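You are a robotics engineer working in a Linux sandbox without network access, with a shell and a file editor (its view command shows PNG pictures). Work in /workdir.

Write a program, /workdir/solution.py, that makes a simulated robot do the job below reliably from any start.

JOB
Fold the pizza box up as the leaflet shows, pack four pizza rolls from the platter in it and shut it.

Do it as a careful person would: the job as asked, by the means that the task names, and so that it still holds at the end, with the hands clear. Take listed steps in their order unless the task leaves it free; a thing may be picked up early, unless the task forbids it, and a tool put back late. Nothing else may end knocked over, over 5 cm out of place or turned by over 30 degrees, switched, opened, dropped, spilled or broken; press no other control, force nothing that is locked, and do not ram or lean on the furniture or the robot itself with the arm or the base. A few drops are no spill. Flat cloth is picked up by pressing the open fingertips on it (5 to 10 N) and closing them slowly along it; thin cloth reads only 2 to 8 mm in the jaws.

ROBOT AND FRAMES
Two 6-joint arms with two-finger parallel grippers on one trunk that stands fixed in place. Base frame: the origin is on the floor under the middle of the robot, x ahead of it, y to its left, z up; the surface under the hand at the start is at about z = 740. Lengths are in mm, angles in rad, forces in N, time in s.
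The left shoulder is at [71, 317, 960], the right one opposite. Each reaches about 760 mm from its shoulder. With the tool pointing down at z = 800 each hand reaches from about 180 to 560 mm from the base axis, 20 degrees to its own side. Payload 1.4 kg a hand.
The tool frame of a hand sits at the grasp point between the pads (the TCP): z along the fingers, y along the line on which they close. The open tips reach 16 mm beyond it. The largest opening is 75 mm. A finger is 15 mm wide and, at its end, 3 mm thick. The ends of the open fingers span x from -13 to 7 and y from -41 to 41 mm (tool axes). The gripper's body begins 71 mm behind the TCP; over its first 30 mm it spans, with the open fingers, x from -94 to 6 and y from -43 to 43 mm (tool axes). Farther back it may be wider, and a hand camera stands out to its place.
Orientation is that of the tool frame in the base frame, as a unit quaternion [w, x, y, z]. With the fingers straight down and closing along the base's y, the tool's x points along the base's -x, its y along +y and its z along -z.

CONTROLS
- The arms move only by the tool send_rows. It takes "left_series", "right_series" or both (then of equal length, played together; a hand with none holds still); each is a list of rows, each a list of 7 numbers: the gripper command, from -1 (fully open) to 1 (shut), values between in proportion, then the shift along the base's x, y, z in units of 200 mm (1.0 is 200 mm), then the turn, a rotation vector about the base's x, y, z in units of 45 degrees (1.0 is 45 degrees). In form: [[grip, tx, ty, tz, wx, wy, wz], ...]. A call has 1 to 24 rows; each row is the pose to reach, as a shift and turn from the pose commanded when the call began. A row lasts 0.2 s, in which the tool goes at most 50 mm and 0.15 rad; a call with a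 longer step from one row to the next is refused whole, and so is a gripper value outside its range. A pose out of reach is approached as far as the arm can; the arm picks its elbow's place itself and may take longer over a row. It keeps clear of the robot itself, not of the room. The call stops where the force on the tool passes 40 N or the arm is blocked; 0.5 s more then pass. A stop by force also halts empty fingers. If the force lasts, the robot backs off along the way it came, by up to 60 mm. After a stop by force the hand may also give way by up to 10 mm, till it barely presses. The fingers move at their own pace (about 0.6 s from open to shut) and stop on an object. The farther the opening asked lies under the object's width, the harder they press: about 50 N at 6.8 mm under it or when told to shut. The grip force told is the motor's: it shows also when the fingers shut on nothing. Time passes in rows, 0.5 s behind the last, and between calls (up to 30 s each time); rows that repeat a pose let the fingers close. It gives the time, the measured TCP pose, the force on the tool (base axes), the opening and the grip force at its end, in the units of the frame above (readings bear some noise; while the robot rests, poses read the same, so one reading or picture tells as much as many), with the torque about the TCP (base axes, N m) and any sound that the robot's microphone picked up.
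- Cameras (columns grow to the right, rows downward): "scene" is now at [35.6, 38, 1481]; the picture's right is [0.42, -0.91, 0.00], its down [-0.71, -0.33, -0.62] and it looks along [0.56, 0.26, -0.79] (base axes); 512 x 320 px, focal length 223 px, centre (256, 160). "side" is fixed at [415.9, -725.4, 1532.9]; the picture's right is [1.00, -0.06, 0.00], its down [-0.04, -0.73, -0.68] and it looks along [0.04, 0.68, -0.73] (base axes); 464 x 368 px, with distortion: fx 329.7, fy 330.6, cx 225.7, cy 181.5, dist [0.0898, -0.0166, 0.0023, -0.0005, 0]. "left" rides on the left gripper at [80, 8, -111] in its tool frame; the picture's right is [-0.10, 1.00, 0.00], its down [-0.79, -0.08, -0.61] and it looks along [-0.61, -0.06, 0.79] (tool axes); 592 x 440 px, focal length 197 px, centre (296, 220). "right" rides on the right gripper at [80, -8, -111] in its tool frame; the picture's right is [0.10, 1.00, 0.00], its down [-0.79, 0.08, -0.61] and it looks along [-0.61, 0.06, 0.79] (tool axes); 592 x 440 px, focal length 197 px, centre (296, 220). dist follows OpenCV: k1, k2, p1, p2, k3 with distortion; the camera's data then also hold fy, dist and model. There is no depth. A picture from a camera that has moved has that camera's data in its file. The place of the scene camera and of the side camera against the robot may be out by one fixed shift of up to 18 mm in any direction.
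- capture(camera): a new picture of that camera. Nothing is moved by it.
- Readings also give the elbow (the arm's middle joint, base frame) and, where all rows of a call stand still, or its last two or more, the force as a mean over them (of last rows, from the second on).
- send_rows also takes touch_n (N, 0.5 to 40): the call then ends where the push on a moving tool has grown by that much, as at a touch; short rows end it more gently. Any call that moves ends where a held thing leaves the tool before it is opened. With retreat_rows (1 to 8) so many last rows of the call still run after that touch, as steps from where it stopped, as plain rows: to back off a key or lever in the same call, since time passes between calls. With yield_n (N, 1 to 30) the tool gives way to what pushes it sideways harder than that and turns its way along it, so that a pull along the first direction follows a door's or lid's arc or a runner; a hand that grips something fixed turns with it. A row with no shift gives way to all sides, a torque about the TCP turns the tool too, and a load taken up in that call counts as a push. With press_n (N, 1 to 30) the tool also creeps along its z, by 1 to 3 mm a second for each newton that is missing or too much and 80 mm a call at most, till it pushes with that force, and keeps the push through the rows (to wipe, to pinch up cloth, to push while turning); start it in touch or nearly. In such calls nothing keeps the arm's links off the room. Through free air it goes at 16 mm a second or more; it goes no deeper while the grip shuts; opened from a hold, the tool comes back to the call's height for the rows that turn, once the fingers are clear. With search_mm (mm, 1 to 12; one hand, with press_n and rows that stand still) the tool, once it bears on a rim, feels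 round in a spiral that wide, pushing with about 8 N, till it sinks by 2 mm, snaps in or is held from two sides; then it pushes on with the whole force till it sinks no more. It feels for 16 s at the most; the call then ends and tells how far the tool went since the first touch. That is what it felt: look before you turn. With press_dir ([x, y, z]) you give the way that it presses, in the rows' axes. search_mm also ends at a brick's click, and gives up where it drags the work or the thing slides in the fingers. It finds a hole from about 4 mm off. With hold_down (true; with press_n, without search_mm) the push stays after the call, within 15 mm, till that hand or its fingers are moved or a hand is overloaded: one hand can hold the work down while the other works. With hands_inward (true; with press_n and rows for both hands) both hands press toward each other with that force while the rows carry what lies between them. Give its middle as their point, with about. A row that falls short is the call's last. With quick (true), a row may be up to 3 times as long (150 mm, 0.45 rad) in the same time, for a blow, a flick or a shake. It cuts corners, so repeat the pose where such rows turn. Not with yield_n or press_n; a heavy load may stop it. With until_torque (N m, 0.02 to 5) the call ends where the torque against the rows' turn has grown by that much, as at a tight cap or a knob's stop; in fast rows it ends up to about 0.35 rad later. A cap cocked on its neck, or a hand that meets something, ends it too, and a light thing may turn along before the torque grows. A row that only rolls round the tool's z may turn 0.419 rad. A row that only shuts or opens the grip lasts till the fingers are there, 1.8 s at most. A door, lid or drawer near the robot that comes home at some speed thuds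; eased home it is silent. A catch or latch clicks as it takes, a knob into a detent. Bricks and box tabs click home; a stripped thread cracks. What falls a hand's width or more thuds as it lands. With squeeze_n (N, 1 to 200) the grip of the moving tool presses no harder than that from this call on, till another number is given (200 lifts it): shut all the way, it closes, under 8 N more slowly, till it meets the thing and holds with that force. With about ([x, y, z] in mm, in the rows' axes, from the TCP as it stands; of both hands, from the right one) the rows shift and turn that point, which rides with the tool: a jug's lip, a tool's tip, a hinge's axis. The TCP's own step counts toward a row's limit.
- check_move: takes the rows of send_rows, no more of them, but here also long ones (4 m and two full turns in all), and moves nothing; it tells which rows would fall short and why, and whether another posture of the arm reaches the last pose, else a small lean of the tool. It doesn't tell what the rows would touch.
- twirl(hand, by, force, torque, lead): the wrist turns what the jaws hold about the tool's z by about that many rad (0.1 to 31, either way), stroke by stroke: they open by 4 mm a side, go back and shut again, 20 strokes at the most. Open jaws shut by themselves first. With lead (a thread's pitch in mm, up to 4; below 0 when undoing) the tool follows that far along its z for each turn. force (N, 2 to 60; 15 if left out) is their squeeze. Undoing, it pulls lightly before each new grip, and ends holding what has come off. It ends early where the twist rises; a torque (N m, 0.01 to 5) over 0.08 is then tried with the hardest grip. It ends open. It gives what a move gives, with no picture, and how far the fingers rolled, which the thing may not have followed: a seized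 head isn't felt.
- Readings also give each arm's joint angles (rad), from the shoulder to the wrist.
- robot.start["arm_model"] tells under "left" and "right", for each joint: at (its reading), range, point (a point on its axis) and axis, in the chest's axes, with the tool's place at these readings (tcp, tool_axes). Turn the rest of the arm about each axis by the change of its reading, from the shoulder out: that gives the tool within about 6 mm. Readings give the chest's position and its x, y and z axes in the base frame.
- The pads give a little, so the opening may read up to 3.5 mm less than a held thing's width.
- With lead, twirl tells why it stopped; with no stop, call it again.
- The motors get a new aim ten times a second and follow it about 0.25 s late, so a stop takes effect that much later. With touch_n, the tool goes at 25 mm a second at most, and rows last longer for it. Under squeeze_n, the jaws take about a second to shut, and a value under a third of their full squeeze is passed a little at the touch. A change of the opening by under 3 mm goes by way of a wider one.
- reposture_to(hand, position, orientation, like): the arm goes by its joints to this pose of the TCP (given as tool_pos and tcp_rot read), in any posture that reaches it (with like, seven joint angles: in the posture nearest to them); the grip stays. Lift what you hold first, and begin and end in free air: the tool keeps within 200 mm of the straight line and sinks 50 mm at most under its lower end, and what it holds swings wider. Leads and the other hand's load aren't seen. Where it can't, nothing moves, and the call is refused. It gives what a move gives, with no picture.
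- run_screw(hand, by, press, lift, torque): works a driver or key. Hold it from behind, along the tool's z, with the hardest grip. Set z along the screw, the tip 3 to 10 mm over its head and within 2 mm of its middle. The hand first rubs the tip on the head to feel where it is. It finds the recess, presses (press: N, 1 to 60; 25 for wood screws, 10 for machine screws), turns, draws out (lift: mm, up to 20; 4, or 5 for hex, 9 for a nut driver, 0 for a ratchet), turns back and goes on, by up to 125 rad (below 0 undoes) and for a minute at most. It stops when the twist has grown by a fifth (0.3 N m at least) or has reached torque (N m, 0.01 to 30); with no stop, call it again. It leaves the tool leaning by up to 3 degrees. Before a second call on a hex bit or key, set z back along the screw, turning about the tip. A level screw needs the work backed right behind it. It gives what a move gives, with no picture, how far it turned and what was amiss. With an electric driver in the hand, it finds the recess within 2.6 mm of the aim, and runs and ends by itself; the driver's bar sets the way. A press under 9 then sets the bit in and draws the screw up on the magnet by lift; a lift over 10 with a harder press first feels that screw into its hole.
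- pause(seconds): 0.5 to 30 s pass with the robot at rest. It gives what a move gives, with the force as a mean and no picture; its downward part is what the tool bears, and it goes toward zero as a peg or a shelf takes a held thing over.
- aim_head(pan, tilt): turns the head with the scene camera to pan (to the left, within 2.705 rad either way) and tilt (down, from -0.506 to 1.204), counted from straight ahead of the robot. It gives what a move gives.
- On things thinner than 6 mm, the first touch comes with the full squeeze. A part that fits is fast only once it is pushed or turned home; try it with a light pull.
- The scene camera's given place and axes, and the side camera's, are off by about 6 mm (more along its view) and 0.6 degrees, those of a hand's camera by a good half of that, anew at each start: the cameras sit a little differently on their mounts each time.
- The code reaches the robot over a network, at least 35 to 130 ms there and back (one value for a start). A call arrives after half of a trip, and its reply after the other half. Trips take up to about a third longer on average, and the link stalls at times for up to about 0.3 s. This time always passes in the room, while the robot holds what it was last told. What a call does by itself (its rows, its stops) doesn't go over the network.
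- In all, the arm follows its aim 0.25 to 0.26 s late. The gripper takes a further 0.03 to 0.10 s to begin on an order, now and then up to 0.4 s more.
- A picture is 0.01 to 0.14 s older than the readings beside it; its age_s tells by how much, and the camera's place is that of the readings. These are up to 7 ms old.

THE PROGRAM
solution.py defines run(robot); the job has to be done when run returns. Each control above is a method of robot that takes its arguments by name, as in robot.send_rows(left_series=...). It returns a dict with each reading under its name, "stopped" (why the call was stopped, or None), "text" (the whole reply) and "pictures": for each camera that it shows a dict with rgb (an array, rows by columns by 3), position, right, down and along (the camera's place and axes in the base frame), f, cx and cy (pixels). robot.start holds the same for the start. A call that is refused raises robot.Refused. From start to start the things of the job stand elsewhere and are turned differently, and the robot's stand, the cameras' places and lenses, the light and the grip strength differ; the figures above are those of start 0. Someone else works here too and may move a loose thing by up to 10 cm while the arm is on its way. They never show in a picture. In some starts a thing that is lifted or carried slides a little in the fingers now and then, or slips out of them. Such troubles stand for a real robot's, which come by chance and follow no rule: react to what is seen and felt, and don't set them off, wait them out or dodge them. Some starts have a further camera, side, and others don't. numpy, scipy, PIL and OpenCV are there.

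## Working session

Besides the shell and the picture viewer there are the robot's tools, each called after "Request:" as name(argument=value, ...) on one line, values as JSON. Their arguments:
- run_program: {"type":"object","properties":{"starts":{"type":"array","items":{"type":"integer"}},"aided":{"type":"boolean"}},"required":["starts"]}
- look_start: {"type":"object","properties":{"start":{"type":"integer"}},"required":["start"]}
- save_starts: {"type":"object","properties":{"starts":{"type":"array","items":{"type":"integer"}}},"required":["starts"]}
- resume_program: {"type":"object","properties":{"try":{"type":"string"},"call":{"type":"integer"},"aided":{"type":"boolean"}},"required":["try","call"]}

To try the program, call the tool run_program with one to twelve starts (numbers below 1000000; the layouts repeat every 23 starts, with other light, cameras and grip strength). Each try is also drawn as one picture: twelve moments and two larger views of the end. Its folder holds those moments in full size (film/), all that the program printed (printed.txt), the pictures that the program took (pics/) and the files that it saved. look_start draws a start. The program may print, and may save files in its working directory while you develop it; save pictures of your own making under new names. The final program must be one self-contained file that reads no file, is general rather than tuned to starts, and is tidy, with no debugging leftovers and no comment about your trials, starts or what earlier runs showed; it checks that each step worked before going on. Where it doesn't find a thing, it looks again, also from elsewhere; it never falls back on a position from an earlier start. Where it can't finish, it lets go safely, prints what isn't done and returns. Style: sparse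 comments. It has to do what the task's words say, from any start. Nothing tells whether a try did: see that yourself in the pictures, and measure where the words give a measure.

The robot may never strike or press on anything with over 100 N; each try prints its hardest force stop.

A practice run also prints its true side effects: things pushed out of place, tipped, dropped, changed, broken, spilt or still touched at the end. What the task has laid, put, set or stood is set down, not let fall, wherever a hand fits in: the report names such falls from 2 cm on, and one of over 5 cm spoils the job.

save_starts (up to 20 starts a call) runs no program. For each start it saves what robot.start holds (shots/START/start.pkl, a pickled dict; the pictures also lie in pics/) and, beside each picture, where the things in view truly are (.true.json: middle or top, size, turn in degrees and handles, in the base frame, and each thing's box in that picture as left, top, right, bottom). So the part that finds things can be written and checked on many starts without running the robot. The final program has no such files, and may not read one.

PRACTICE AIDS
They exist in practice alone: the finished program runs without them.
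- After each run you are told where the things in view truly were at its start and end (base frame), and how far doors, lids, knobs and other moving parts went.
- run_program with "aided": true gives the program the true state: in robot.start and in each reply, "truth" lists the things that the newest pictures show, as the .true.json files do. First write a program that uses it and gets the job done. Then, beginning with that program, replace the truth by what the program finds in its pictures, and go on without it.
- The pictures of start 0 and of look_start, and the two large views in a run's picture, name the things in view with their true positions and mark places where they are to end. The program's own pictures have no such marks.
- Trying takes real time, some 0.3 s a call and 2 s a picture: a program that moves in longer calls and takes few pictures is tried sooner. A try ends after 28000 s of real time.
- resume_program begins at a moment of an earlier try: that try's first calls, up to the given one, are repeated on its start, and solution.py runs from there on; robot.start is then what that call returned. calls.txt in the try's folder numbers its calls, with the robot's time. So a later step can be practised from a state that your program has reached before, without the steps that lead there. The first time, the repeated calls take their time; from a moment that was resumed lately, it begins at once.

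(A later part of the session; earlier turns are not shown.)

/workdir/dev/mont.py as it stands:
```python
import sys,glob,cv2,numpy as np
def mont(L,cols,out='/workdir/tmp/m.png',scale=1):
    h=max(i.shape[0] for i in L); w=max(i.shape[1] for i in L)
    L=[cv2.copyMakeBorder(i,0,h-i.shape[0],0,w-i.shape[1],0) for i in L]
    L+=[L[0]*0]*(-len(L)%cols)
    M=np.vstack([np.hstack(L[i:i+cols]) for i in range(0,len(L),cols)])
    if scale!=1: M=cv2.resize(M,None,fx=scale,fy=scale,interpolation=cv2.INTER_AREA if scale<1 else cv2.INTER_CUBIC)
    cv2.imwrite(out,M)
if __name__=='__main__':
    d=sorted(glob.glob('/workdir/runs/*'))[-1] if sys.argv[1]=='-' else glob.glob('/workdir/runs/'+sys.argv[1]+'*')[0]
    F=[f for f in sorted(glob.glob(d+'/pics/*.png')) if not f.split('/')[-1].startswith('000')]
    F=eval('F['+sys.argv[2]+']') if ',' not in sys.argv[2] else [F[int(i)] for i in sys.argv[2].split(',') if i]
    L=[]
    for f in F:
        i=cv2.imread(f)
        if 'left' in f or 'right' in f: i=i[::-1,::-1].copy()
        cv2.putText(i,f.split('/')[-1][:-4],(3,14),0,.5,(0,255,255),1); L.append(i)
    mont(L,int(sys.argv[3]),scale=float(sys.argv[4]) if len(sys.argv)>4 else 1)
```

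Request:
run_program(starts=[116,117,118,119,120,121,122,123,124,125,126,127])

```text
start 116: the program ran to its end; ended at 1150 s after 761 calls; force stops 0; side effects: none; picture: runs/085_start116/film.png
truly, at the start (base frame, mm): pizza box middle [354.0, -84.0, 741.0], turned -179.0 degrees; pizza roll middle [319.0, 268.0, 754.0], turned 167.0 degrees; pizza box inside top [354.0, -86.0, 743.0], turned -179.0 degrees; pizza roll middle [405.0, 278.0, 754.0], turned -113.0 degrees; pizza roll middle [331.0, 175.0, 754.0], turned 7.0 degrees; pizza roll middle [416.0, 185.0, 754.0], turned 87.0 degrees; pizza box right side middle [238.0, -86.0, 741.0], turned to 0.0 degrees (shut 90.0, open 0.0); pizza box right front ear middle [237.0, 37.0, 741.0], turned to -0.0 degrees (shut 90.0, open 0.0); pizza box front wall middle [352.0, 37.0, 741.0], turned to -0.0 degrees (shut 90.0, open 0.0); pizza box right back ear middle [240.0, -206.0, 741.0], turned to 0.0 degrees (shut 90.0, open 0.0); pizza box wall top middle [352.0, 64.0, 741.0], turned to -0.0 degrees (shut 90.0, open 0.0); platter middle [368.0, 227.0, 745.0], turned 7.0 degrees; pizza box back wall middle [355.0, -205.0, 741.0], turned to -0.0 degrees (shut 90.0, open 0.0); pizza box inner wall middle [351.0, 91.0, 741.0], turned to 0.0 degrees (shut 90.0, open 0.0); pizza box left side middle [469.0, -83.0, 741.0], turned to 0.0 degrees (shut 90.0, open 0.0); pizza box left front ear middle [468.0, 40.0, 741.0], turned to -0.0 degrees (shut 90.0, open 0.0)
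truly, at the end (base frame, mm): pizza box middle [388.0, -112.0, 741.0], turned -180.0 degrees; pizza roll middle [423.0, -144.0, 753.0], turned -83.0 degrees; pizza box inside top [388.0, -114.0, 743.0], turned -180.0 degrees; pizza roll middle [349.0, -148.0, 753.0], turned 56.0 degrees; pizza roll middle [420.0, -71.0, 753.0], turned -148.0 degrees; pizza roll middle [347.0, -76.0, 753.0], turned -120.0 degrees; pizza box right back ear middle [324.0, -206.0, 766.0], turned to 89.6 degrees (shut 90.0, open 0.0)
truly, parts that move: pizza box right side turns from 90 (shut) to 0 (open) degrees: 0 at the start, 0 to 134.3 on the way, 89.6 at the end; pizza box right front ear turns from 90 (shut) to 0 (open) degrees: -0 at the start, -1.3 to 161.4 on the way, 89.6 at the end; pizza box front wall turns from 90 (shut) to 0 (open) degrees: -0 at the start, -1.4 to 90.7 on the way, 89.5 at the end; pizza box right back ear turns from 90 (shut) to 0 (open) degrees: 0 at the start, -0.7 to 160.6 on the way, 89.6 at the end; pizza box wall top turns from 90 (shut) to 0 (open) degrees: -0 at the start, -0.1 to 97.5 on the way, 82.4 at the end; pizza box back wall turns from 90 (shut) to 0 (open) degrees: -0 at the start, -1.6 to 87.5 on the way, 87.5 at the end; pizza box inner wall turns from 90 (shut) to 0 (open) degrees: 0 at the start, 0 to 109.2 on the way, 97.5 at the end; pizza box left side turns from 90 (shut) to 0 (open) degrees: 0 at the start, 0 to 141.1 on the way, 89.7 at the end
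While trying to crease the wings and the flap: the arm was stopped on its way.
All done.

start 117: the program ran to its end; ended at 970 s after 581 calls; force stops 1, the hardest at 40 N; side effects: none; picture: runs/085_start117/film.png
truly, at the start (base frame, mm): pizza box middle [414.0, -140.0, 741.0], turned -169.0 degrees; pizza roll middle [436.0, 171.0, 754.0], turned -20.0 degrees; pizza box inside top [414.0, -141.0, 743.0], turned -169.0 degrees; pizza roll middle [549.0, 230.0, 754.0], turned -140.0 degrees; pizza roll middle [468.0, 259.0, 754.0], turned 140.0 degrees; pizza roll middle [516.0, 142.0, 754.0], turned 60.0 degrees; pizza box right front ear middle [277.0, -42.0, 741.0], turned to -0.0 degrees (shut 90.0, open 0.0); pizza box right side middle [300.0, -162.0, 741.0], turned to 0.0 degrees (shut 90.0, open 0.0); pizza box front wall middle [391.0, -21.0, 741.0], turned to -0.0 degrees (shut 90.0, open 0.0); pizza box wall top middle [385.0, 6.0, 741.0], turned to -0.0 degrees (shut 90.0, open 0.0); pizza box inner wall middle [380.0, 32.0, 741.0], turned to 0.0 degrees (shut 90.0, open 0.0); pizza box right back ear middle [324.0, -280.0, 741.0], turned to 0.0 degrees (shut 90.0, open 0.0); pizza box left front ear middle [504.0, 3.0, 741.0], turned to -0.0 degrees (shut 90.0, open 0.0); pizza box back wall middle [437.0, -258.0, 741.0], turned to -0.0 degrees (shut 90.0, open 0.0); pizza box left side middle [527.0, -117.0, 741.0], turned to 0.0 degrees (shut 90.0, open 0.0); pizza box left back ear middle [550.0, -235.0, 741.0], turned to 0.0 degrees (shut 90.0, open 0.0)
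truly, at the end (base frame, mm): pizza box middle [368.0, -128.0, 741.0], turned 180.0 degrees; pizza roll middle [404.0, -164.0, 753.0], turned 14.0 degrees; pizza box inside top [368.0, -130.0, 743.0], turned 180.0 degrees; pizza roll middle [321.0, -168.0, 753.0], turned -66.0 degrees; pizza roll middle [403.0, -88.0, 753.0], turned -155.0 degrees; pizza roll middle [325.0, -94.0, 753.0], turned 139.0 degrees; pizza box right back ear middle [303.0, -221.0, 766.0], turned to 90.5 degrees (shut 90.0, open 0.0); pizza box back wall middle [368.0, -226.0, 766.0], turned to 88.2 degrees (shut 90.0, open 0.0)
truly, parts that move: pizza box right front ear turns from 90 (shut) to 0 (open) degrees: -0 at the start, -2.4 to 161.5 on the way, 89.6 at the end; pizza box right side turns from 90 (shut) to 0 (open) degrees: 0 at the start, 0 to 136.1 on the way, 89.5 at the end; pizza box front wall turns from 90 (shut) to 0 (open) degrees: -0 at the start, -2 to 90.7 on the way, 89.5 at the end; pizza box wall top turns from 90 (shut) to 0 (open) degrees: -0 at the start, -0.1 to 97.8 on the way, 80.2 at the end; pizza box inner wall turns from 90 (shut) to 0 (open) degrees: 0 at the start, 0 to 109 on the way, 98.9 at the end; pizza box right back ear turns from 90 (shut) to 0 (open) degrees: 0 at the start, -2.5 to 161.4 on the way, 90.5 at the end; pizza box left front ear turns from 90 (shut) to 0 (open) degrees: -0 at the start, -19.3 to 161.5 on the way, 89.6 at the end; pizza box back wall turns from 90 (shut) to 0 (open) degrees: -0 at the start, -1.2 to 88.2 on the way, 88.2 at the end
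All done.

start 118: the program ran to its end; ended at 809 s after 547 calls; force stops 0; side effects: none; picture: runs/085_start118/film.png
truly, at the start (base frame, mm): pizza box middle [484.0, -270.0, 741.0], turned 137.0 degrees; pizza roll middle [625.0, 213.0, 754.0], turned 44.0 degrees; pizza box inside top [483.0, -271.0, 743.0], turned 137.0 degrees; pizza roll middle [588.0, 136.0, 754.0], turned 124.0 degrees; pizza roll middle [503.0, 178.0, 754.0], turned -36.0 degrees; pizza roll middle [541.0, 255.0, 754.0], turned -116.0 degrees; pizza box right side middle [399.0, -191.0, 741.0], turned to 0.0 degrees (shut 90.0, open 0.0); pizza box right back ear middle [318.0, -279.0, 741.0], turned to 0.0 degrees (shut 90.0, open 0.0); pizza box right front ear middle [483.0, -102.0, 741.0], turned to -0.0 degrees (shut 90.0, open 0.0); pizza box front wall middle [566.0, -182.0, 741.0], turned to -0.0 degrees (shut 90.0, open 0.0); pizza box back wall middle [402.0, -358.0, 741.0], turned to -0.0 degrees (shut 90.0, open 0.0); pizza box right lid wing middle [244.0, -373.0, 741.0], turned to 0.0 degrees (shut 90.0, open 0.0); pizza box wall top middle [585.0, -161.0, 741.0], turned to -0.0 degrees (shut 90.0, open 0.0); pizza box inner wall middle [603.0, -142.0, 741.0], turned to 0.0 degrees (shut 90.0, open 0.0); pizza box lid middle [323.0, -443.0, 741.0], turned to 0.0 degrees (shut 90.0, open 0.0); pizza box left side middle [569.0, -349.0, 741.0], turned to 0.0 degrees (shut 90.0, open 0.0)
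truly, at the end (base frame, mm): pizza box middle [382.0, -121.0, 741.0], turned 177.0 degrees; pizza roll middle [415.0, -158.0, 753.0], turned -81.0 degrees; pizza box inside top [382.0, -123.0, 743.0], turned 177.0 degrees; pizza roll middle [343.0, -157.0, 753.0], turned 95.0 degrees; pizza roll middle [419.0, -84.0, 753.0], turned -116.0 degrees; pizza roll middle [344.0, -84.0, 753.0], turned 75.0 degrees
truly, parts that move: pizza box right side turns from 90 (shut) to 0 (open) degrees: 0 at the start, 0 to 136.3 on the way, 89.9 at the end; pizza box right back ear turns from 90 (shut) to 0 (open) degrees: 0 at the start, -2.7 to 161.6 on the way, 89.4 at the end; pizza box right front ear turns from 90 (shut) to 0 (open) degrees: -0 at the start, -2.6 to 160.5 on the way, 89.6 at the end; pizza box front wall turns from 90 (shut) to 0 (open) degrees: -0 at the start, -2.2 to 90.6 on the way, 89.4 at the end; pizza box back wall turns from 90 (shut) to 0 (open) degrees: -0 at the start, -1 to 87.5 on the way, 87.5 at the end; pizza box right lid wing turns from 90 (shut) to 0 (open) degrees: 0 at the start, 0 to 152.6 on the way, 90.5 at the end; pizza box wall top turns from 90 (shut) to 0 (open) degrees: -0 at the start, -0.1 to 98.3 on the way, 84.3 at the end; pizza box inner wall turns from 90 (shut) to 0 (open) degrees: 0 at the start, 0 to 97.5 on the way, 94.9 at the end
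All done.

start 119: the program ran to its end; ended at 922 s after 609 calls; force stops 0; side effects: none; picture: runs/085_start119/film.png
truly, at the start (base frame, mm): pizza box middle [438.0, -247.0, 741.0], turned 149.0 degrees; pizza roll middle [436.0, 162.0, 754.0], turned -67.0 degrees; pizza box inside top [437.0, -249.0, 743.0], turned 149.0 degrees; pizza roll middle [557.0, 120.0, 754.0], turned 173.0 degrees; pizza roll middle [470.0, 83.0, 754.0], turned 13.0 degrees; pizza roll middle [523.0, 199.0, 754.0], turned 93.0 degrees; pizza box right side middle [339.0, -188.0, 741.0], turned to 0.0 degrees (shut 90.0, open 0.0); pizza box right front ear middle [402.0, -83.0, 741.0], turned to -0.0 degrees (shut 90.0, open 0.0); pizza box right back ear middle [277.0, -291.0, 741.0], turned to 0.0 degrees (shut 90.0, open 0.0); pizza box front wall middle [500.0, -144.0, 741.0], turned to -0.0 degrees (shut 90.0, open 0.0); pizza box wall top middle [514.0, -120.0, 741.0], turned to -0.0 degrees (shut 90.0, open 0.0); pizza box inner wall middle [528.0, -97.0, 741.0], turned to 0.0 degrees (shut 90.0, open 0.0); pizza box back wall middle [376.0, -351.0, 741.0], turned to -0.0 degrees (shut 90.0, open 0.0); pizza box right lid wing middle [224.0, -399.0, 741.0], turned to 0.0 degrees (shut 90.0, open 0.0); pizza box left side middle [537.0, -307.0, 741.0], turned to 0.0 degrees (shut 90.0, open 0.0); pizza box left front ear middle [600.0, -201.0, 741.0], turned to -0.0 degrees (shut 90.0, open 0.0)
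truly, at the end (base frame, mm): pizza box middle [365.0, -131.0, 741.0], turned 179.0 degrees; pizza roll middle [399.0, -166.0, 753.0], turned -32.0 degrees; pizza box inside top [365.0, -132.0, 743.0], turned 179.0 degrees; pizza roll middle [321.0, -163.0, 753.0], turned -97.0 degrees; pizza roll middle [400.0, -92.0, 753.0], turned 174.0 degrees; pizza roll middle [328.0, -92.0, 753.0], turned 50.0 degrees; pizza box right back ear middle [299.0, -223.0, 766.0], turned to 89.7 degrees (shut 90.0, open 0.0); pizza box back wall middle [363.0, -228.0, 766.0], turned to 87.5 degrees (shut 90.0, open 0.0)
truly, parts that move: pizza box right side turns from 90 (shut) to 0 (open) degrees: 0 at the start, 0 to 138.6 on the way, 89.6 at the end; pizza box right front ear turns from 90 (shut) to 0 (open) degrees: -0 at the start, -6 to 161.9 on the way, 89.6 at the end; pizza box right back ear turns from 90 (shut) to 0 (open) degrees: 0 at the start, -6.2 to 161.3 on the way, 89.7 at the end; pizza box front wall turns from 90 (shut) to 0 (open) degrees: -0 at the start, -2.2 to 91.3 on the way, 89.5 at the end; pizza box wall top turns from 90 (shut) to 0 (open) degrees: -0 at the start, -0.1 to 97.2 on the way, 78.9 at the end; pizza box inner wall turns from 90 (shut) to 0 (open) degrees: 0 at the start, -0.1 to 108.9 on the way, 100.3 at the end; pizza box back wall turns from 90 (shut) to 0 (open) degrees: -0 at the start, -2.3 to 87.5 on the way, 87.5 at the end; pizza box right lid wing turns from 90 (shut) to 0 (open) degrees: 0 at the start, 0 to 159.2 on the way, 94 at the end
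All done.

start 120: the program ran to its end; ended at 760 s after 497 calls; force stops 0; side effects: none; picture: runs/085_start120/film.png
truly, at the start (base frame, mm): pizza box middle [442.0, -213.0, 741.0], turned 136.0 degrees; pizza roll middle [499.0, 132.0, 754.0], turned 73.0 degrees; pizza box inside top [441.0, -214.0, 743.0], turned 136.0 degrees; pizza roll middle [525.0, 214.0, 754.0], turned 153.0 degrees; pizza roll middle [410.0, 160.0, 754.0], turned -127.0 degrees; pizza roll middle [435.0, 242.0, 754.0], turned -47.0 degrees; pizza box right side middle [359.0, -132.0, 741.0], turned to 0.0 degrees (shut 90.0, open 0.0); pizza box right back ear middle [275.0, -218.0, 741.0], turned to 0.0 degrees (shut 90.0, open 0.0); platter middle [467.0, 187.0, 745.0], turned 73.0 degrees; pizza box right front ear middle [444.0, -44.0, 741.0], turned to -0.0 degrees (shut 90.0, open 0.0); pizza box back wall middle [358.0, -299.0, 741.0], turned to -0.0 degrees (shut 90.0, open 0.0); pizza box front wall middle [526.0, -126.0, 741.0], turned to -0.0 degrees (shut 90.0, open 0.0); pizza box wall top middle [545.0, -107.0, 741.0], turned to -0.0 degrees (shut 90.0, open 0.0); pizza box right lid wing middle [199.0, -311.0, 741.0], turned to 0.0 degrees (shut 90.0, open 0.0); pizza box inner wall middle [564.0, -87.0, 741.0], turned to 0.0 degrees (shut 90.0, open 0.0); pizza box lid middle [277.0, -382.0, 741.0], turned to 0.0 degrees (shut 90.0, open 0.0)
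truly, at the end (base frame, mm): pizza box middle [365.0, -104.0, 741.0], turned -179.0 degrees; pizza roll middle [397.0, -133.0, 753.0], turned -173.0 degrees; pizza box inside top [365.0, -105.0, 743.0], turned -179.0 degrees; pizza roll middle [319.0, -136.0, 753.0], turned 28.0 degrees; pizza roll middle [393.0, -61.0, 753.0], turned -16.0 degrees; pizza roll middle [312.0, -58.0, 753.0], turned 78.0 degrees; pizza box right back ear middle [301.0, -197.0, 766.0], turned to 90.4 degrees (shut 90.0, open 0.0)
truly, parts that move: pizza box right side turns from 90 (shut) to 0 (open) degrees: 0 at the start, 0 to 139.9 on the way, 89.5 at the end; pizza box right back ear turns from 90 (shut) to 0 (open) degrees: 0 at the start, -8.3 to 161.3 on the way, 90.4 at the end; pizza box right front ear turns from 90 (shut) to 0 (open) degrees: -0 at the start, -8 to 161.8 on the way, 89.6 at the end; pizza box back wall turns from 90 (shut) to 0 (open) degrees: -0 at the start, -0.7 to 88.8 on the way, 88.8 at the end; pizza box front wall turns from 90 (shut) to 0 (open) degrees: -0 at the start, -1.1 to 90.7 on the way, 89.5 at the end; pizza box wall top turns from 90 (shut) to 0 (open) degrees: -0 at the start, -0.1 to 98.2 on the way, 80.2 at the end; pizza box right lid wing turns from 90 (shut) to 0 (open) degrees: 0 at the start, 0 to 155.7 on the way, 92.5 at the end; pizza box inner wall turns from 90 (shut) to 0 (open) degrees: 0 at the start, 0 to 109.6 on the way, 98.8 at the end
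All done.

start 121: the program ran to its end; ended at 861 s after 540 calls; force stops 0; side effects: none; picture: runs/085_start121/film.png
truly, at the start (base frame, mm): pizza box middle [448.0, -66.0, 741.0], turned -161.0 degrees; pizza roll middle [640.0, 217.0, 754.0], turned 108.0 degrees; pizza box inside top [449.0, -68.0, 743.0], turned -161.0 degrees; pizza roll middle [596.0, 300.0, 754.0], turned -92.0 degrees; pizza roll middle [564.0, 176.0, 754.0], turned 28.0 degrees; pizza roll middle [520.0, 260.0, 754.0], turned -172.0 degrees; pizza box right front ear middle [299.0, 13.0, 741.0], turned to -0.0 degrees (shut 90.0, open 0.0); pizza box right side middle [338.0, -103.0, 741.0], turned to 0.0 degrees (shut 90.0, open 0.0); pizza box front wall middle [409.0, 48.0, 741.0], turned to -0.0 degrees (shut 90.0, open 0.0); pizza box wall top middle [401.0, 74.0, 741.0], turned to -0.0 degrees (shut 90.0, open 0.0); pizza box inner wall middle [392.0, 100.0, 741.0], turned to 0.0 degrees (shut 90.0, open 0.0); pizza box right back ear middle [377.0, -217.0, 741.0], turned to 0.0 degrees (shut 90.0, open 0.0); pizza box back wall middle [487.0, -180.0, 741.0], turned to -0.0 degrees (shut 90.0, open 0.0); pizza box left front ear middle [518.0, 87.0, 741.0], turned to -0.0 degrees (shut 90.0, open 0.0); pizza box left side middle [558.0, -29.0, 741.0], turned to 0.0 degrees (shut 90.0, open 0.0); platter middle [580.0, 238.0, 745.0], turned 28.0 degrees
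truly, at the end (base frame, mm): pizza box middle [356.0, -118.0, 741.0], turned -180.0 degrees; pizza roll middle [394.0, -150.0, 753.0], turned -15.0 degrees; pizza box inside top [356.0, -120.0, 743.0], turned -180.0 degrees; pizza roll middle [317.0, -159.0, 753.0], turned 144.0 degrees; pizza roll middle [388.0, -73.0, 753.0], turned 109.0 degrees; pizza roll middle [316.0, -85.0, 753.0], turned -64.0 degrees; pizza box right back ear middle [292.0, -212.0, 766.0], turned to 89.4 degrees (shut 90.0, open 0.0)
truly, parts that move: pizza box right front ear turns from 90 (shut) to 0 (open) degrees: -0 at the start, -13.2 to 161.2 on the way, 89.6 at the end; pizza box right side turns from 90 (shut) to 0 (open) degrees: 0 at the start, 0 to 140.9 on the way, 89.6 at the end; pizza box front wall turns from 90 (shut) to 0 (open) degrees: -0 at the start, -1.7 to 90.6 on the way, 89.5 at the end; pizza box wall top turns from 90 (shut) to 0 (open) degrees: -0 at the start, -0.1 to 97.5 on the way, 82.1 at the end; pizza box inner wall turns from 90 (shut) to 0 (open) degrees: 0 at the start, 0 to 106.2 on the way, 97.4 at the end; pizza box right back ear turns from 90 (shut) to 0 (open) degrees: 0 at the start, -13.2 to 161.9 on the way, 89.4 at the end; pizza box back wall turns from 90 (shut) to 0 (open) degrees: -0 at the start, -0.9 to 87.8 on the way, 87.8 at the end; pizza box left front ear turns from 90 (shut) to 0 (open) degrees: -0 at the start, -18.1 to 161.3 on the way, 89.6 at the end
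All done.

start 122: the program ran to its end; ended at 923 s after 581 calls; force stops 1, the hardest at 40 N; side effects: none; picture: runs/085_start122/film.png
truly, at the start (base frame, mm): pizza box middle [534.0, -105.0, 741.0], turned 173.0 degrees; pizza roll middle [468.0, 192.0, 754.0], turned -20.0 degrees; pizza box inside top [533.0, -107.0, 743.0], turned 173.0 degrees; pizza roll middle [561.0, 176.0, 754.0], turned 140.0 degrees; pizza roll middle [575.0, 261.0, 754.0], turned 60.0 degrees; pizza roll middle [482.0, 276.0, 754.0], turned -100.0 degrees; pizza box right side middle [419.0, -91.0, 741.0], turned to 0.0 degrees (shut 90.0, open 0.0); pizza box right back ear middle [404.0, -210.0, 741.0], turned to 0.0 degrees (shut 90.0, open 0.0); pizza box right front ear middle [434.0, 31.0, 741.0], turned to -0.0 degrees (shut 90.0, open 0.0); platter middle [521.0, 226.0, 745.0], turned -100.0 degrees; pizza box back wall middle [519.0, -225.0, 741.0], turned to -0.0 degrees (shut 90.0, open 0.0); pizza box front wall middle [549.0, 14.0, 741.0], turned to -0.0 degrees (shut 90.0, open 0.0); pizza box right lid wing middle [399.0, -330.0, 741.0], turned to 0.0 degrees (shut 90.0, open 0.0); pizza box wall top middle [552.0, 42.0, 741.0], turned to -0.0 degrees (shut 90.0, open 0.0); pizza box inner wall middle [556.0, 68.0, 741.0], turned to 0.0 degrees (shut 90.0, open 0.0); pizza box lid middle [504.0, -340.0, 741.0], turned to 0.0 degrees (shut 90.0, open 0.0)
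truly, at the end (base frame, mm): pizza box middle [387.0, -103.0, 741.0], turned -178.0 degrees; pizza roll middle [423.0, -135.0, 753.0], turned -64.0 degrees; pizza box inside top [387.0, -104.0, 743.0], turned -178.0 degrees; pizza roll middle [350.0, -136.0, 753.0], turned 36.0 degrees; pizza roll middle [419.0, -66.0, 753.0], turned -144.0 degrees; pizza roll middle [351.0, -71.0, 753.0], turned 15.0 degrees
truly, parts that move: pizza box right side turns from 90 (shut) to 0 (open) degrees: 0 at the start, 0 to 139.6 on the way, 89.6 at the end; pizza box right back ear turns from 90 (shut) to 0 (open) degrees: 0 at the start, -10.6 to 162.2 on the way, 89.4 at the end; pizza box right front ear turns from 90 (shut) to 0 (open) degrees: -0 at the start, -10.6 to 160.2 on the way, 89.6 at the end; pizza box back wall turns from 90 (shut) to 0 (open) degrees: -0 at the start, -1 to 90.5 on the way, 87.8 at the end; pizza box front wall turns from 90 (shut) to 0 (open) degrees: -0 at the start, -1.7 to 90.7 on the way, 89.5 at the end; pizza box right lid wing turns from 90 (shut) to 0 (open) degrees: 0 at the start, 0 to 156.5 on the way, 92.7 at the end; pizza box wall top turns from 90 (shut) to 0 (open) degrees: -0 at the start, -0.1 to 97.6 on the way, 80.2 at the end; pizza box inner wall turns from 90 (shut) to 0 (open) degrees: 0 at the start, 0 to 108.4 on the way, 98.9 at the end
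All done.

start 123: the program ran to its end; ended at 903 s after 608 calls; force stops 0; side effects: none; picture: runs/085_start123/film.png
truly, at the start (base frame, mm): pizza box middle [403.0, -276.0, 741.0], turned -142.0 degrees; pizza roll middle [357.0, 193.0, 754.0], turned -39.0 degrees; pizza box inside top [404.0, -277.0, 743.0], turned -142.0 degrees; pizza roll middle [398.0, 268.0, 754.0], turned -119.0 degrees; pizza roll middle [481.0, 222.0, 754.0], turned 41.0 degrees; pizza roll middle [439.0, 147.0, 754.0], turned 121.0 degrees; pizza box inner wall middle [295.0, -137.0, 741.0], turned to 0.0 degrees (shut 90.0, open 0.0); pizza box wall top middle [312.0, -158.0, 741.0], turned to -0.0 degrees (shut 90.0, open 0.0); pizza box front wall middle [329.0, -180.0, 741.0], turned to -0.0 degrees (shut 90.0, open 0.0); pizza box left front ear middle [419.0, -108.0, 741.0], turned to -0.0 degrees (shut 90.0, open 0.0); pizza box right front ear middle [236.0, -249.0, 741.0], turned to -0.0 degrees (shut 90.0, open 0.0); pizza box left side middle [494.0, -205.0, 741.0], turned to 0.0 degrees (shut 90.0, open 0.0); pizza box right side middle [311.0, -346.0, 741.0], turned to 0.0 degrees (shut 90.0, open 0.0); pizza box back wall middle [476.0, -371.0, 741.0], turned to -0.0 degrees (shut 90.0, open 0.0); platter middle [419.0, 207.0, 745.0], turned -119.0 degrees; pizza box left back ear middle [567.0, -300.0, 741.0], turned to 0.0 degrees (shut 90.0, open 0.0)
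truly, at the end (base frame, mm): pizza box middle [360.0, -113.0, 741.0], turned -179.0 degrees; pizza roll middle [399.0, -144.0, 753.0], turned 75.0 degrees; pizza box inside top [360.0, -114.0, 743.0], turned -179.0 degrees; pizza roll middle [327.0, -149.0, 753.0], turned 5.0 degrees; pizza roll middle [400.0, -63.0, 753.0], turned -49.0 degrees; pizza roll middle [324.0, -64.0, 753.0], turned -180.0 degrees; pizza box right back ear middle [297.0, -207.0, 766.0], turned to 89.7 degrees (shut 90.0, open 0.0)
truly, parts that move: pizza box inner wall turns from 90 (shut) to 0 (open) degrees: 0 at the start, 0 to 110.1 on the way, 98.4 at the end; pizza box wall top turns from 90 (shut) to 0 (open) degrees: -0 at the start, -0.1 to 97.5 on the way, 80.7 at the end; pizza box front wall turns from 90 (shut) to 0 (open) degrees: -0 at the start, -0.8 to 90.7 on the way, 89.5 at the end; pizza box left front ear turns from 90 (shut) to 0 (open) degrees: -0 at the start, -10.6 to 161.4 on the way, 89.6 at the end; pizza box right front ear turns from 90 (shut) to 0 (open) degrees: -0 at the start, -6.8 to 160.6 on the way, 89.6 at the end; pizza box left side turns from 90 (shut) to 0 (open) degrees: 0 at the start, 0 to 141.1 on the way, 89.6 at the end; pizza box right side turns from 90 (shut) to 0 (open) degrees: 0 at the start, 0 to 139.3 on the way, 89.6 at the end; pizza box back wall turns from 90 (shut) to 0 (open) degrees: -0 at the start, -1.2 to 90.5 on the way, 90.5 at the end
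All done.

start 124: the program ran to its end; ended at 852 s after 553 calls; force stops 0; side effects: none; picture: runs/085_start124/film.png
truly, at the start (base frame, mm): pizza box middle [496.0, -313.0, 741.0], turned -171.0 degrees; pizza roll middle [561.0, 135.0, 754.0], turned 136.0 degrees; pizza box inside top [496.0, -314.0, 743.0], turned -171.0 degrees; pizza roll middle [435.0, 116.0, 754.0], turned -144.0 degrees; pizza roll middle [513.0, 64.0, 754.0], turned 56.0 degrees; pizza roll middle [483.0, 187.0, 754.0], turned -64.0 degrees; pizza box right front ear middle [362.0, -211.0, 741.0], turned to -0.0 degrees (shut 90.0, open 0.0); pizza box inner wall middle [467.0, -140.0, 741.0], turned to 0.0 degrees (shut 90.0, open 0.0); pizza box wall top middle [472.0, -167.0, 741.0], turned to -0.0 degrees (shut 90.0, open 0.0); pizza box front wall middle [476.0, -194.0, 741.0], turned to -0.0 degrees (shut 90.0, open 0.0); pizza box right side middle [382.0, -332.0, 741.0], turned to 0.0 degrees (shut 90.0, open 0.0); pizza box left front ear middle [590.0, -173.0, 741.0], turned to -0.0 degrees (shut 90.0, open 0.0); pizza box right back ear middle [402.0, -450.0, 741.0], turned to 0.0 degrees (shut 90.0, open 0.0); pizza box left side middle [610.0, -294.0, 741.0], turned to 0.0 degrees (shut 90.0, open 0.0); platter middle [498.0, 125.0, 745.0], turned 56.0 degrees; pizza box back wall middle [516.0, -432.0, 741.0], turned to -0.0 degrees (shut 90.0, open 0.0)
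truly, at the end (base frame, mm): pizza box middle [388.0, -88.0, 741.0], turned 178.0 degrees; pizza roll middle [424.0, -121.0, 753.0], turned 10.0 degrees; pizza box inside top [388.0, -89.0, 743.0], turned 178.0 degrees; pizza roll middle [349.0, -119.0, 753.0], turned 171.0 degrees; pizza roll middle [429.0, -46.0, 753.0], turned 61.0 degrees; pizza roll middle [356.0, -42.0, 753.0], turned -140.0 degrees
truly, parts that move: pizza box right front ear turns from 90 (shut) to 0 (open) degrees: -0 at the start, -18.5 to 160.5 on the way, 89.6 at the end; pizza box inner wall turns from 90 (shut) to 0 (open) degrees: 0 at the start, 0 to 111.3 on the way, 99.5 at the end; pizza box wall top turns from 90 (shut) to 0 (open) degrees: -0 at the start, -0.1 to 97 on the way, 80.6 at the end; pizza box front wall turns from 90 (shut) to 0 (open) degrees: -0 at the start, -1.2 to 91.4 on the way, 89.6 at the end; pizza box right side turns from 90 (shut) to 0 (open) degrees: 0 at the start, 0 to 142.8 on the way, 90 at the end; pizza box left front ear turns from 90 (shut) to 0 (open) degrees: -0 at the start, -12 to 161 on the way, 89.6 at the end; pizza box right back ear turns from 90 (shut) to 0 (open) degrees: 0 at the start, -18.5 to 162.3 on the way, 89.6 at the end; pizza box left side turns from 90 (shut) to 0 (open) degrees: 0 at the start, 0 to 141.8 on the way, 89.4 at the end
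All done.

start 125: the program ran to its end; ended at 980 s after 603 calls; force stops 3, the hardest at 40 N; side effects: none; picture: runs/085_start125/film.png
truly, at the start (base frame, mm): pizza box middle [496.0, -164.0, 741.0], turned -171.0 degrees; pizza roll middle [550.0, 125.0, 754.0], turned -42.0 degrees; pizza box inside top [496.0, -166.0, 743.0], turned -171.0 degrees; pizza roll middle [470.0, 157.0, 754.0], turned 38.0 degrees; pizza roll middle [584.0, 213.0, 754.0], turned 158.0 degrees; pizza roll middle [504.0, 244.0, 754.0], turned -122.0 degrees; pizza box right front ear middle [363.0, -62.0, 741.0], turned to -0.0 degrees (shut 90.0, open 0.0); pizza box right side middle [382.0, -183.0, 741.0], turned to 0.0 degrees (shut 90.0, open 0.0); pizza box front wall middle [477.0, -45.0, 741.0], turned to -0.0 degrees (shut 90.0, open 0.0); pizza box wall top middle [472.0, -18.0, 741.0], turned to -0.0 degrees (shut 90.0, open 0.0); pizza box inner wall middle [468.0, 9.0, 741.0], turned to 0.0 degrees (shut 90.0, open 0.0); pizza box right back ear middle [401.0, -301.0, 741.0], turned to 0.0 degrees (shut 90.0, open 0.0); pizza box left front ear middle [591.0, -25.0, 741.0], turned to -0.0 degrees (shut 90.0, open 0.0); pizza box back wall middle [515.0, -283.0, 741.0], turned to -0.0 degrees (shut 90.0, open 0.0); pizza box left side middle [610.0, -146.0, 741.0], turned to 0.0 degrees (shut 90.0, open 0.0); platter middle [527.0, 185.0, 745.0], turned 158.0 degrees
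truly, at the end (base frame, mm): pizza box middle [433.0, -54.0, 741.0], turned 180.0 degrees; pizza roll middle [467.0, -86.0, 753.0], turned -87.0 degrees; pizza box inside top [433.0, -55.0, 743.0], turned 180.0 degrees; pizza roll middle [395.0, -89.0, 753.0], turned 23.0 degrees; pizza roll middle [471.0, -6.0, 753.0], turned 162.0 degrees; pizza roll middle [394.0, -15.0, 753.0], turned 159.0 degrees
truly, parts that move: pizza box right front ear turns from 90 (shut) to 0 (open) degrees: -0 at the start, -14.8 to 161.3 on the way, 89.6 at the end; pizza box right side turns from 90 (shut) to 0 (open) degrees: 0 at the start, 0 to 141.6 on the way, 89.5 at the end; pizza box front wall turns from 90 (shut) to 0 (open) degrees: -0 at the start, -1.9 to 91.5 on the way, 89.5 at the end; pizza box wall top turns from 90 (shut) to 0 (open) degrees: -0 at the start, -0.1 to 95.9 on the way, 79 at the end; pizza box inner wall turns from 90 (shut) to 0 (open) degrees: 0 at the start, 0 to 106.6 on the way, 100 at the end; pizza box right back ear turns from 90 (shut) to 0 (open) degrees: 0 at the start, -14.7 to 161 on the way, 90.7 at the end; pizza box left front ear turns from 90 (shut) to 0 (open) degrees: -0 at the start, -3.6 to 158.3 on the way, 89.6 at the end; pizza box back wall turns from 90 (shut) to 0 (open) degrees: -0 at the start, -2 to 90.5 on the way, 88.2 at the end
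All done.

start 126: the program ran to its end; ended at 1228 s after 745 calls; force stops 1, the hardest at 40 N; side effects: none; picture: runs/085_start126/film.png
truly, at the start (base frame, mm): pizza box middle [427.0, -237.0, 741.0], turned -169.0 degrees; pizza roll middle [446.0, 126.0, 754.0], turned 17.0 degrees; pizza box inside top [427.0, -238.0, 743.0], turned -169.0 degrees; pizza roll middle [490.0, 246.0, 754.0], turned 97.0 degrees; pizza roll middle [529.0, 170.0, 754.0], turned 177.0 degrees; pizza roll middle [406.0, 203.0, 754.0], turned -63.0 degrees; platter middle [468.0, 186.0, 745.0], turned -63.0 degrees; pizza box right front ear middle [290.0, -139.0, 741.0], turned to -0.0 degrees (shut 90.0, open 0.0); pizza box inner wall middle [393.0, -65.0, 741.0], turned to 0.0 degrees (shut 90.0, open 0.0); pizza box wall top middle [398.0, -91.0, 741.0], turned to -0.0 degrees (shut 90.0, open 0.0); pizza box front wall middle [403.0, -118.0, 741.0], turned to -0.0 degrees (shut 90.0, open 0.0); pizza box right side middle [313.0, -259.0, 741.0], turned to 0.0 degrees (shut 90.0, open 0.0); pizza box left front ear middle [516.0, -94.0, 741.0], turned to -0.0 degrees (shut 90.0, open 0.0); pizza box right back ear middle [337.0, -377.0, 741.0], turned to 0.0 degrees (shut 90.0, open 0.0); pizza box left side middle [540.0, -214.0, 741.0], turned to 0.0 degrees (shut 90.0, open 0.0); pizza box back wall middle [451.0, -355.0, 741.0], turned to -0.0 degrees (shut 90.0, open 0.0)
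truly, at the end (base frame, mm): pizza box middle [357.0, -122.0, 741.0], turned 179.0 degrees; pizza roll middle [393.0, -164.0, 753.0], turned 3.0 degrees; pizza box inside top [357.0, -124.0, 743.0], turned 179.0 degrees; pizza roll middle [316.0, -162.0, 753.0], turned -108.0 degrees; pizza roll middle [396.0, -88.0, 753.0], turned 134.0 degrees; pizza roll middle [323.0, -86.0, 753.0], turned 84.0 degrees; pizza box right back ear middle [291.0, -215.0, 766.0], turned to 89.9 degrees (shut 90.0, open 0.0)
truly, parts that move: pizza box right front ear turns from 90 (shut) to 0 (open) degrees: -0 at the start, -7.4 to 161.6 on the way, 89.6 at the end; pizza box inner wall turns from 90 (shut) to 0 (open) degrees: 0 at the start, 0 to 109.8 on the way, 98.8 at the end; pizza box wall top turns from 90 (shut) to 0 (open) degrees: -0 at the start, -0.1 to 98.6 on the way, 80.3 at the end; pizza box front wall turns from 90 (shut) to 0 (open) degrees: -0 at the start, -2.1 to 90.7 on the way, 89.5 at the end; pizza box right side turns from 90 (shut) to 0 (open) degrees: 0 at the start, 0 to 138.1 on the way, 89.5 at the end; pizza box left front ear turns from 90 (shut) to 0 (open) degrees: -0 at the start, -12.5 to 160.7 on the way, 89.6 at the end; pizza box right back ear turns from 90 (shut) to 0 (open) degrees: 0 at the start, -7.4 to 160.7 on the way, 89.9 at the end; pizza box left side turns from 90 (shut) to 0 (open) degrees: 0 at the start, 0 to 142 on the way, 89.5 at the end
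While trying to pack the rolls: the box is no longer where it was.
All done.

start 127: the program ran to its end; ended at 829 s after 518 calls; force stops 1, the hardest at 40 N; side effects: none; picture: runs/085_start127/film.png
truly, at the start (base frame, mm): pizza box middle [390.0, -195.0, 741.0], turned -178.0 degrees; pizza roll middle [379.0, 193.0, 754.0], turned -41.0 degrees; pizza box inside top [390.0, -197.0, 743.0], turned -178.0 degrees; pizza roll middle [506.0, 207.0, 754.0], turned -161.0 degrees; pizza roll middle [441.0, 264.0, 754.0], turned 119.0 degrees; pizza roll middle [444.0, 136.0, 754.0], turned 39.0 degrees; pizza box right front ear middle [271.0, -76.0, 741.0], turned to -0.0 degrees (shut 90.0, open 0.0); pizza box front wall middle [386.0, -74.0, 741.0], turned to -0.0 degrees (shut 90.0, open 0.0); pizza box wall top middle [385.0, -47.0, 741.0], turned to -0.0 degrees (shut 90.0, open 0.0); platter middle [443.0, 200.0, 745.0], turned -41.0 degrees; pizza box inner wall middle [384.0, -20.0, 741.0], turned to 0.0 degrees (shut 90.0, open 0.0); pizza box right side middle [274.0, -199.0, 741.0], turned to 0.0 degrees (shut 90.0, open 0.0); pizza box left front ear middle [501.0, -69.0, 741.0], turned to -0.0 degrees (shut 90.0, open 0.0); pizza box left side middle [505.0, -191.0, 741.0], turned to 0.0 degrees (shut 90.0, open 0.0); pizza box right back ear middle [278.0, -319.0, 741.0], turned to 0.0 degrees (shut 90.0, open 0.0); pizza box back wall middle [394.0, -316.0, 741.0], turned to -0.0 degrees (shut 90.0, open 0.0)
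truly, at the end (base frame, mm): pizza box middle [361.0, -115.0, 741.0], turned 179.0 degrees; pizza roll middle [395.0, -149.0, 753.0], turned -7.0 degrees; pizza box inside top [361.0, -116.0, 743.0], turned 179.0 degrees; pizza roll middle [326.0, -149.0, 753.0], turned 4.0 degrees; pizza roll middle [401.0, -64.0, 753.0], turned 110.0 degrees; pizza roll middle [331.0, -69.0, 753.0], turned 29.0 degrees; pizza box right back ear middle [294.0, -207.0, 766.0], turned to 89.5 degrees (shut 90.0, open 0.0)
truly, parts that move: pizza box right front ear turns from 90 (shut) to 0 (open) degrees: -0 at the start, -1.8 to 160.9 on the way, 89.6 at the end; pizza box front wall turns from 90 (shut) to 0 (open) degrees: -0 at the start, -2.1 to 90.8 on the way, 89.5 at the end; pizza box wall top turns from 90 (shut) to 0 (open) degrees: -0 at the start, -0 to 97.4 on the way, 81.2 at the end; pizza box inner wall turns from 90 (shut) to 0 (open) degrees: 0 at the start, 0 to 107.7 on the way, 98 at the end; pizza box right side turns from 90 (shut) to 0 (open) degrees: 0 at the start, 0 to 135.6 on the way, 89.5 at the end; pizza box left front ear turns from 90 (shut) to 0 (open) degrees: -0 at the start, -11.9 to 160.6 on the way, 89.6 at the end; pizza box left side turns from 90 (shut) to 0 (open) degrees: 0 at the start, 0 to 141.7 on the way, 89.4 at the end; pizza box right back ear turns from 90 (shut) to 0 (open) degrees: 0 at the start, -1.7 to 161.3 on the way, 89.5 at the end
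All done.
```

```bash
cd /workdir && cp solution.py tmp/solution_085.py && ls runs/085_start116 runs/085_start116/film && python3 - <<'E'
from PIL import Image
im=Image.open('runs/085_start116/film.png'); print(im.size)
E
```

```text
runs/085_start116:
calls.txt
film
film.png
pics
printed.txt
solution.py

runs/085_start116/film:
00_0s.png
01_45s.png
02_78s.png
03_141s.png
04_208s.png
05_327s.png
06_454s.png
07_662s.png
08_776s.png
09_943s.png
10_1039s.png
11_1150s.png
(1280, 1000)
```

View /workdir/runs/085_start116/film.png

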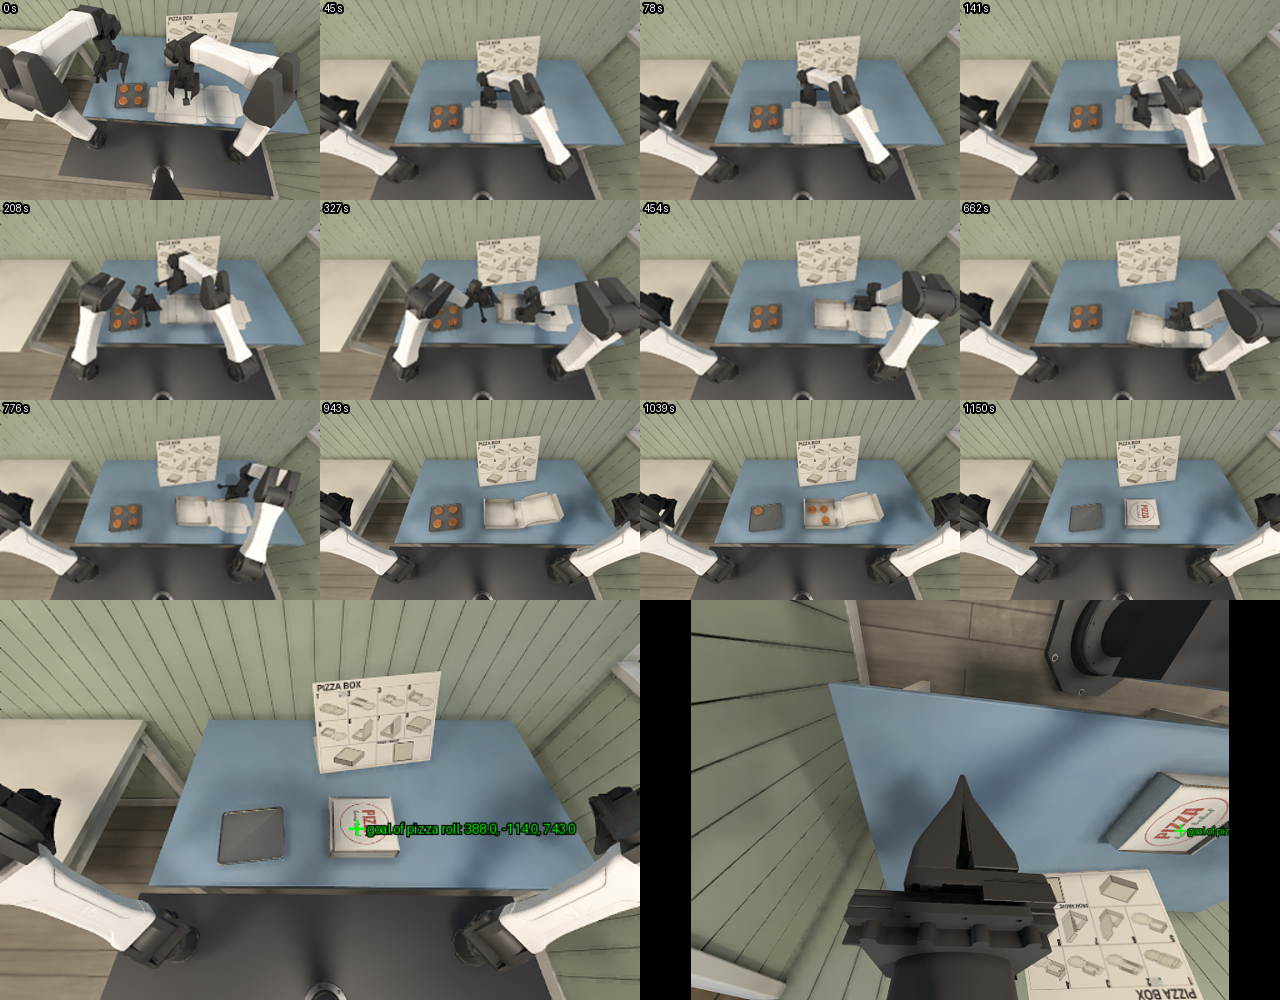

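```bash
cd /workdir && ls runs/085_start116/pics | tail -8 && python3 - <<'E'
from PIL import Image
import glob
for n in (116,117):
    f=sorted(glob.glob(f'runs/085_start{n}/film/*.png'))[-1]; print(f, Image.open(f).size)
E
cat dev/v.py | head -50; grep -n "def check_lid" -A48 solution.py
```

```text
750_left.json
750_left.png
761_scene.json
761_scene.png
764_left.json
764_left.png
811_right.json
811_right.png
runs/085_start116/film/11_1150s.png (640, 400)
runs/085_start117/film/11_970s.png (640, 400)
import sys,glob,cv2
sys.path.insert(0,'/workdir/dev')
from mont import mont
d=sorted(glob.glob('/workdir/runs/*'))[-1] if sys.argv[1]=='-' else sorted(glob.glob('/workdir/runs/'+sys.argv[1]+'*'))[0]
L=[]
for k in sys.argv[2].split(','):
    f=glob.glob(f'{d}/film/{int(k[1:]):02d}_*')[0] if k[0]=='f' else glob.glob(f'{d}/pics/{int(k[1:]):03d}_*.png')[0] if k[0]=='p' else f'{d}/o{int(k):02d}.png'
    i=cv2.imread(f)
    if k[0]=='p' and 'scene' not in f and 'side' not in f: i=i[::-1,::-1].copy()
    if k[0] not in 'fp': i=cv2.resize(i,None,fx=.5,fy=.5,interpolation=cv2.INTER_AREA)
    cv2.putText(i,k,(3,14),0,.5,(0,255,255),1); L.append(i)
mont(L,int(sys.argv[3]) if len(sys.argv)>3 else 2,scale=float(sys.argv[4]) if len(sys.argv)>4 else 1)
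1934:    def check_lid(self):
1935-        """A shut lid shows its print and hides the rolls; of an open one the angles are noted."""
1936-        self.park(LEFT)
1937-        for name, deg in SHUT.items():
1938-            self.est.guess(name, deg, 1)
1939-        self.unsure = {}
1940-        for place in ((110, 90, 130), (135, 50, 110)):
1941-            self.viewpoint(RIGHT, *place, (-30, -15, 15, 30))
1942-            view = self.view(RIGHT)
1943-            self.est.shake(8, 3)
1944-            self.fit(view)
1945-            rolls = [xy for xy in self.rolls_in_view(RIGHT, view.picture) if abs(xy).max() < 90]
1946-            C = inv(self.box) @ self.est.camera(RIGHT, view.q)[0]
1947-            if not rolls and print_on_top(view.picture, C):
1948-                return
1949-        states = [dict(BW=wall, LID=lid, FL=55)
1950-                  for wall, lid in product(range(46, 89, 7), range(40, 83, 4))]
1951-        state = max(states, key=lambda state: self.est.score(view, **state))
1952-        self.expect(**{name: (deg - 9, deg, deg + 9) for name, deg in state.items()})
1953-        raise Stuck('the lid does not stay shut')
1954-
1955-    def shut(self):
1956-        self.packing_place()
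1957-        for hand in HANDS:
1958-            self.park(hand)
1959-        try:
1960-            self.swing_lid()
1961-        except Stuck:
1962-            self.release()
1963-            if self.unsure:
1964-                self.expect(BW=(15, 50, 90), LID=(0, lasting(self.est.angle('LID')), 90))
1965-            raise
1966-        self.wait(3)
1967-        self.check_lid()
1968-
1969-    # The whole
1970-
1971-    def release(self):
1972-        """Takes the force off both hands, lets go and parks them."""
1973-        for hand in HANDS + HANDS:
1974-            try:
1975-                if apart(self.read(hand), PARKED[hand], 60, .3) > 1:
1976-                    gap = self.jaws(hand) + 20 * (1 < self.jaws(hand) < 55)
1977-                    self.play(hand, [(self.read(hand), gap)] * 2, squeeze_n=200)
1978-                    self.park(hand)
1979-            except (Stuck, self.robot.Refused):
1980-                self.command[hand] = self.read(hand)
1981-
1982-    def attempt(self, name, step):
```

```bash
cd /workdir && cat > tmp/ends.py <<'E'
import sys,glob,cv2,numpy as np
run=sys.argv[1]; ns=[int(a) for a in sys.argv[2:]]
rows=[]
for n in ns:
    d=f'runs/{run}_start{n}'
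    f=cv2.imread(sorted(glob.glob(d+'/film/*.png'))[-1])
    a=cv2.resize(f[150:300,270:470],None,fx=2,fy=2,interpolation=cv2.INTER_CUBIC)
    p=cv2.imread(sorted(glob.glob(d+'/pics/*_right.png'))[-1])[::-1,::-1]
    b=p[90:390,96:496]
    t=np.hstack([a,b]).copy(); cv2.putText(t,str(n),(4,20),0,.7,(0,255,255),2); rows.append(t)
m=np.vstack([np.hstack(rows[i:i+2]) for i in range(0,len(rows),2)])
cv2.imwrite('tmp/m.png',m)
E
python3 tmp/ends.py 085 116 117 118 119 120 121 && cp tmp/m.png tmp/m1.png && python3 tmp/ends.py 085 122 123 124 125 126 127 && cp tmp/m.png tmp/m2.png
```

```text
(no output)
```

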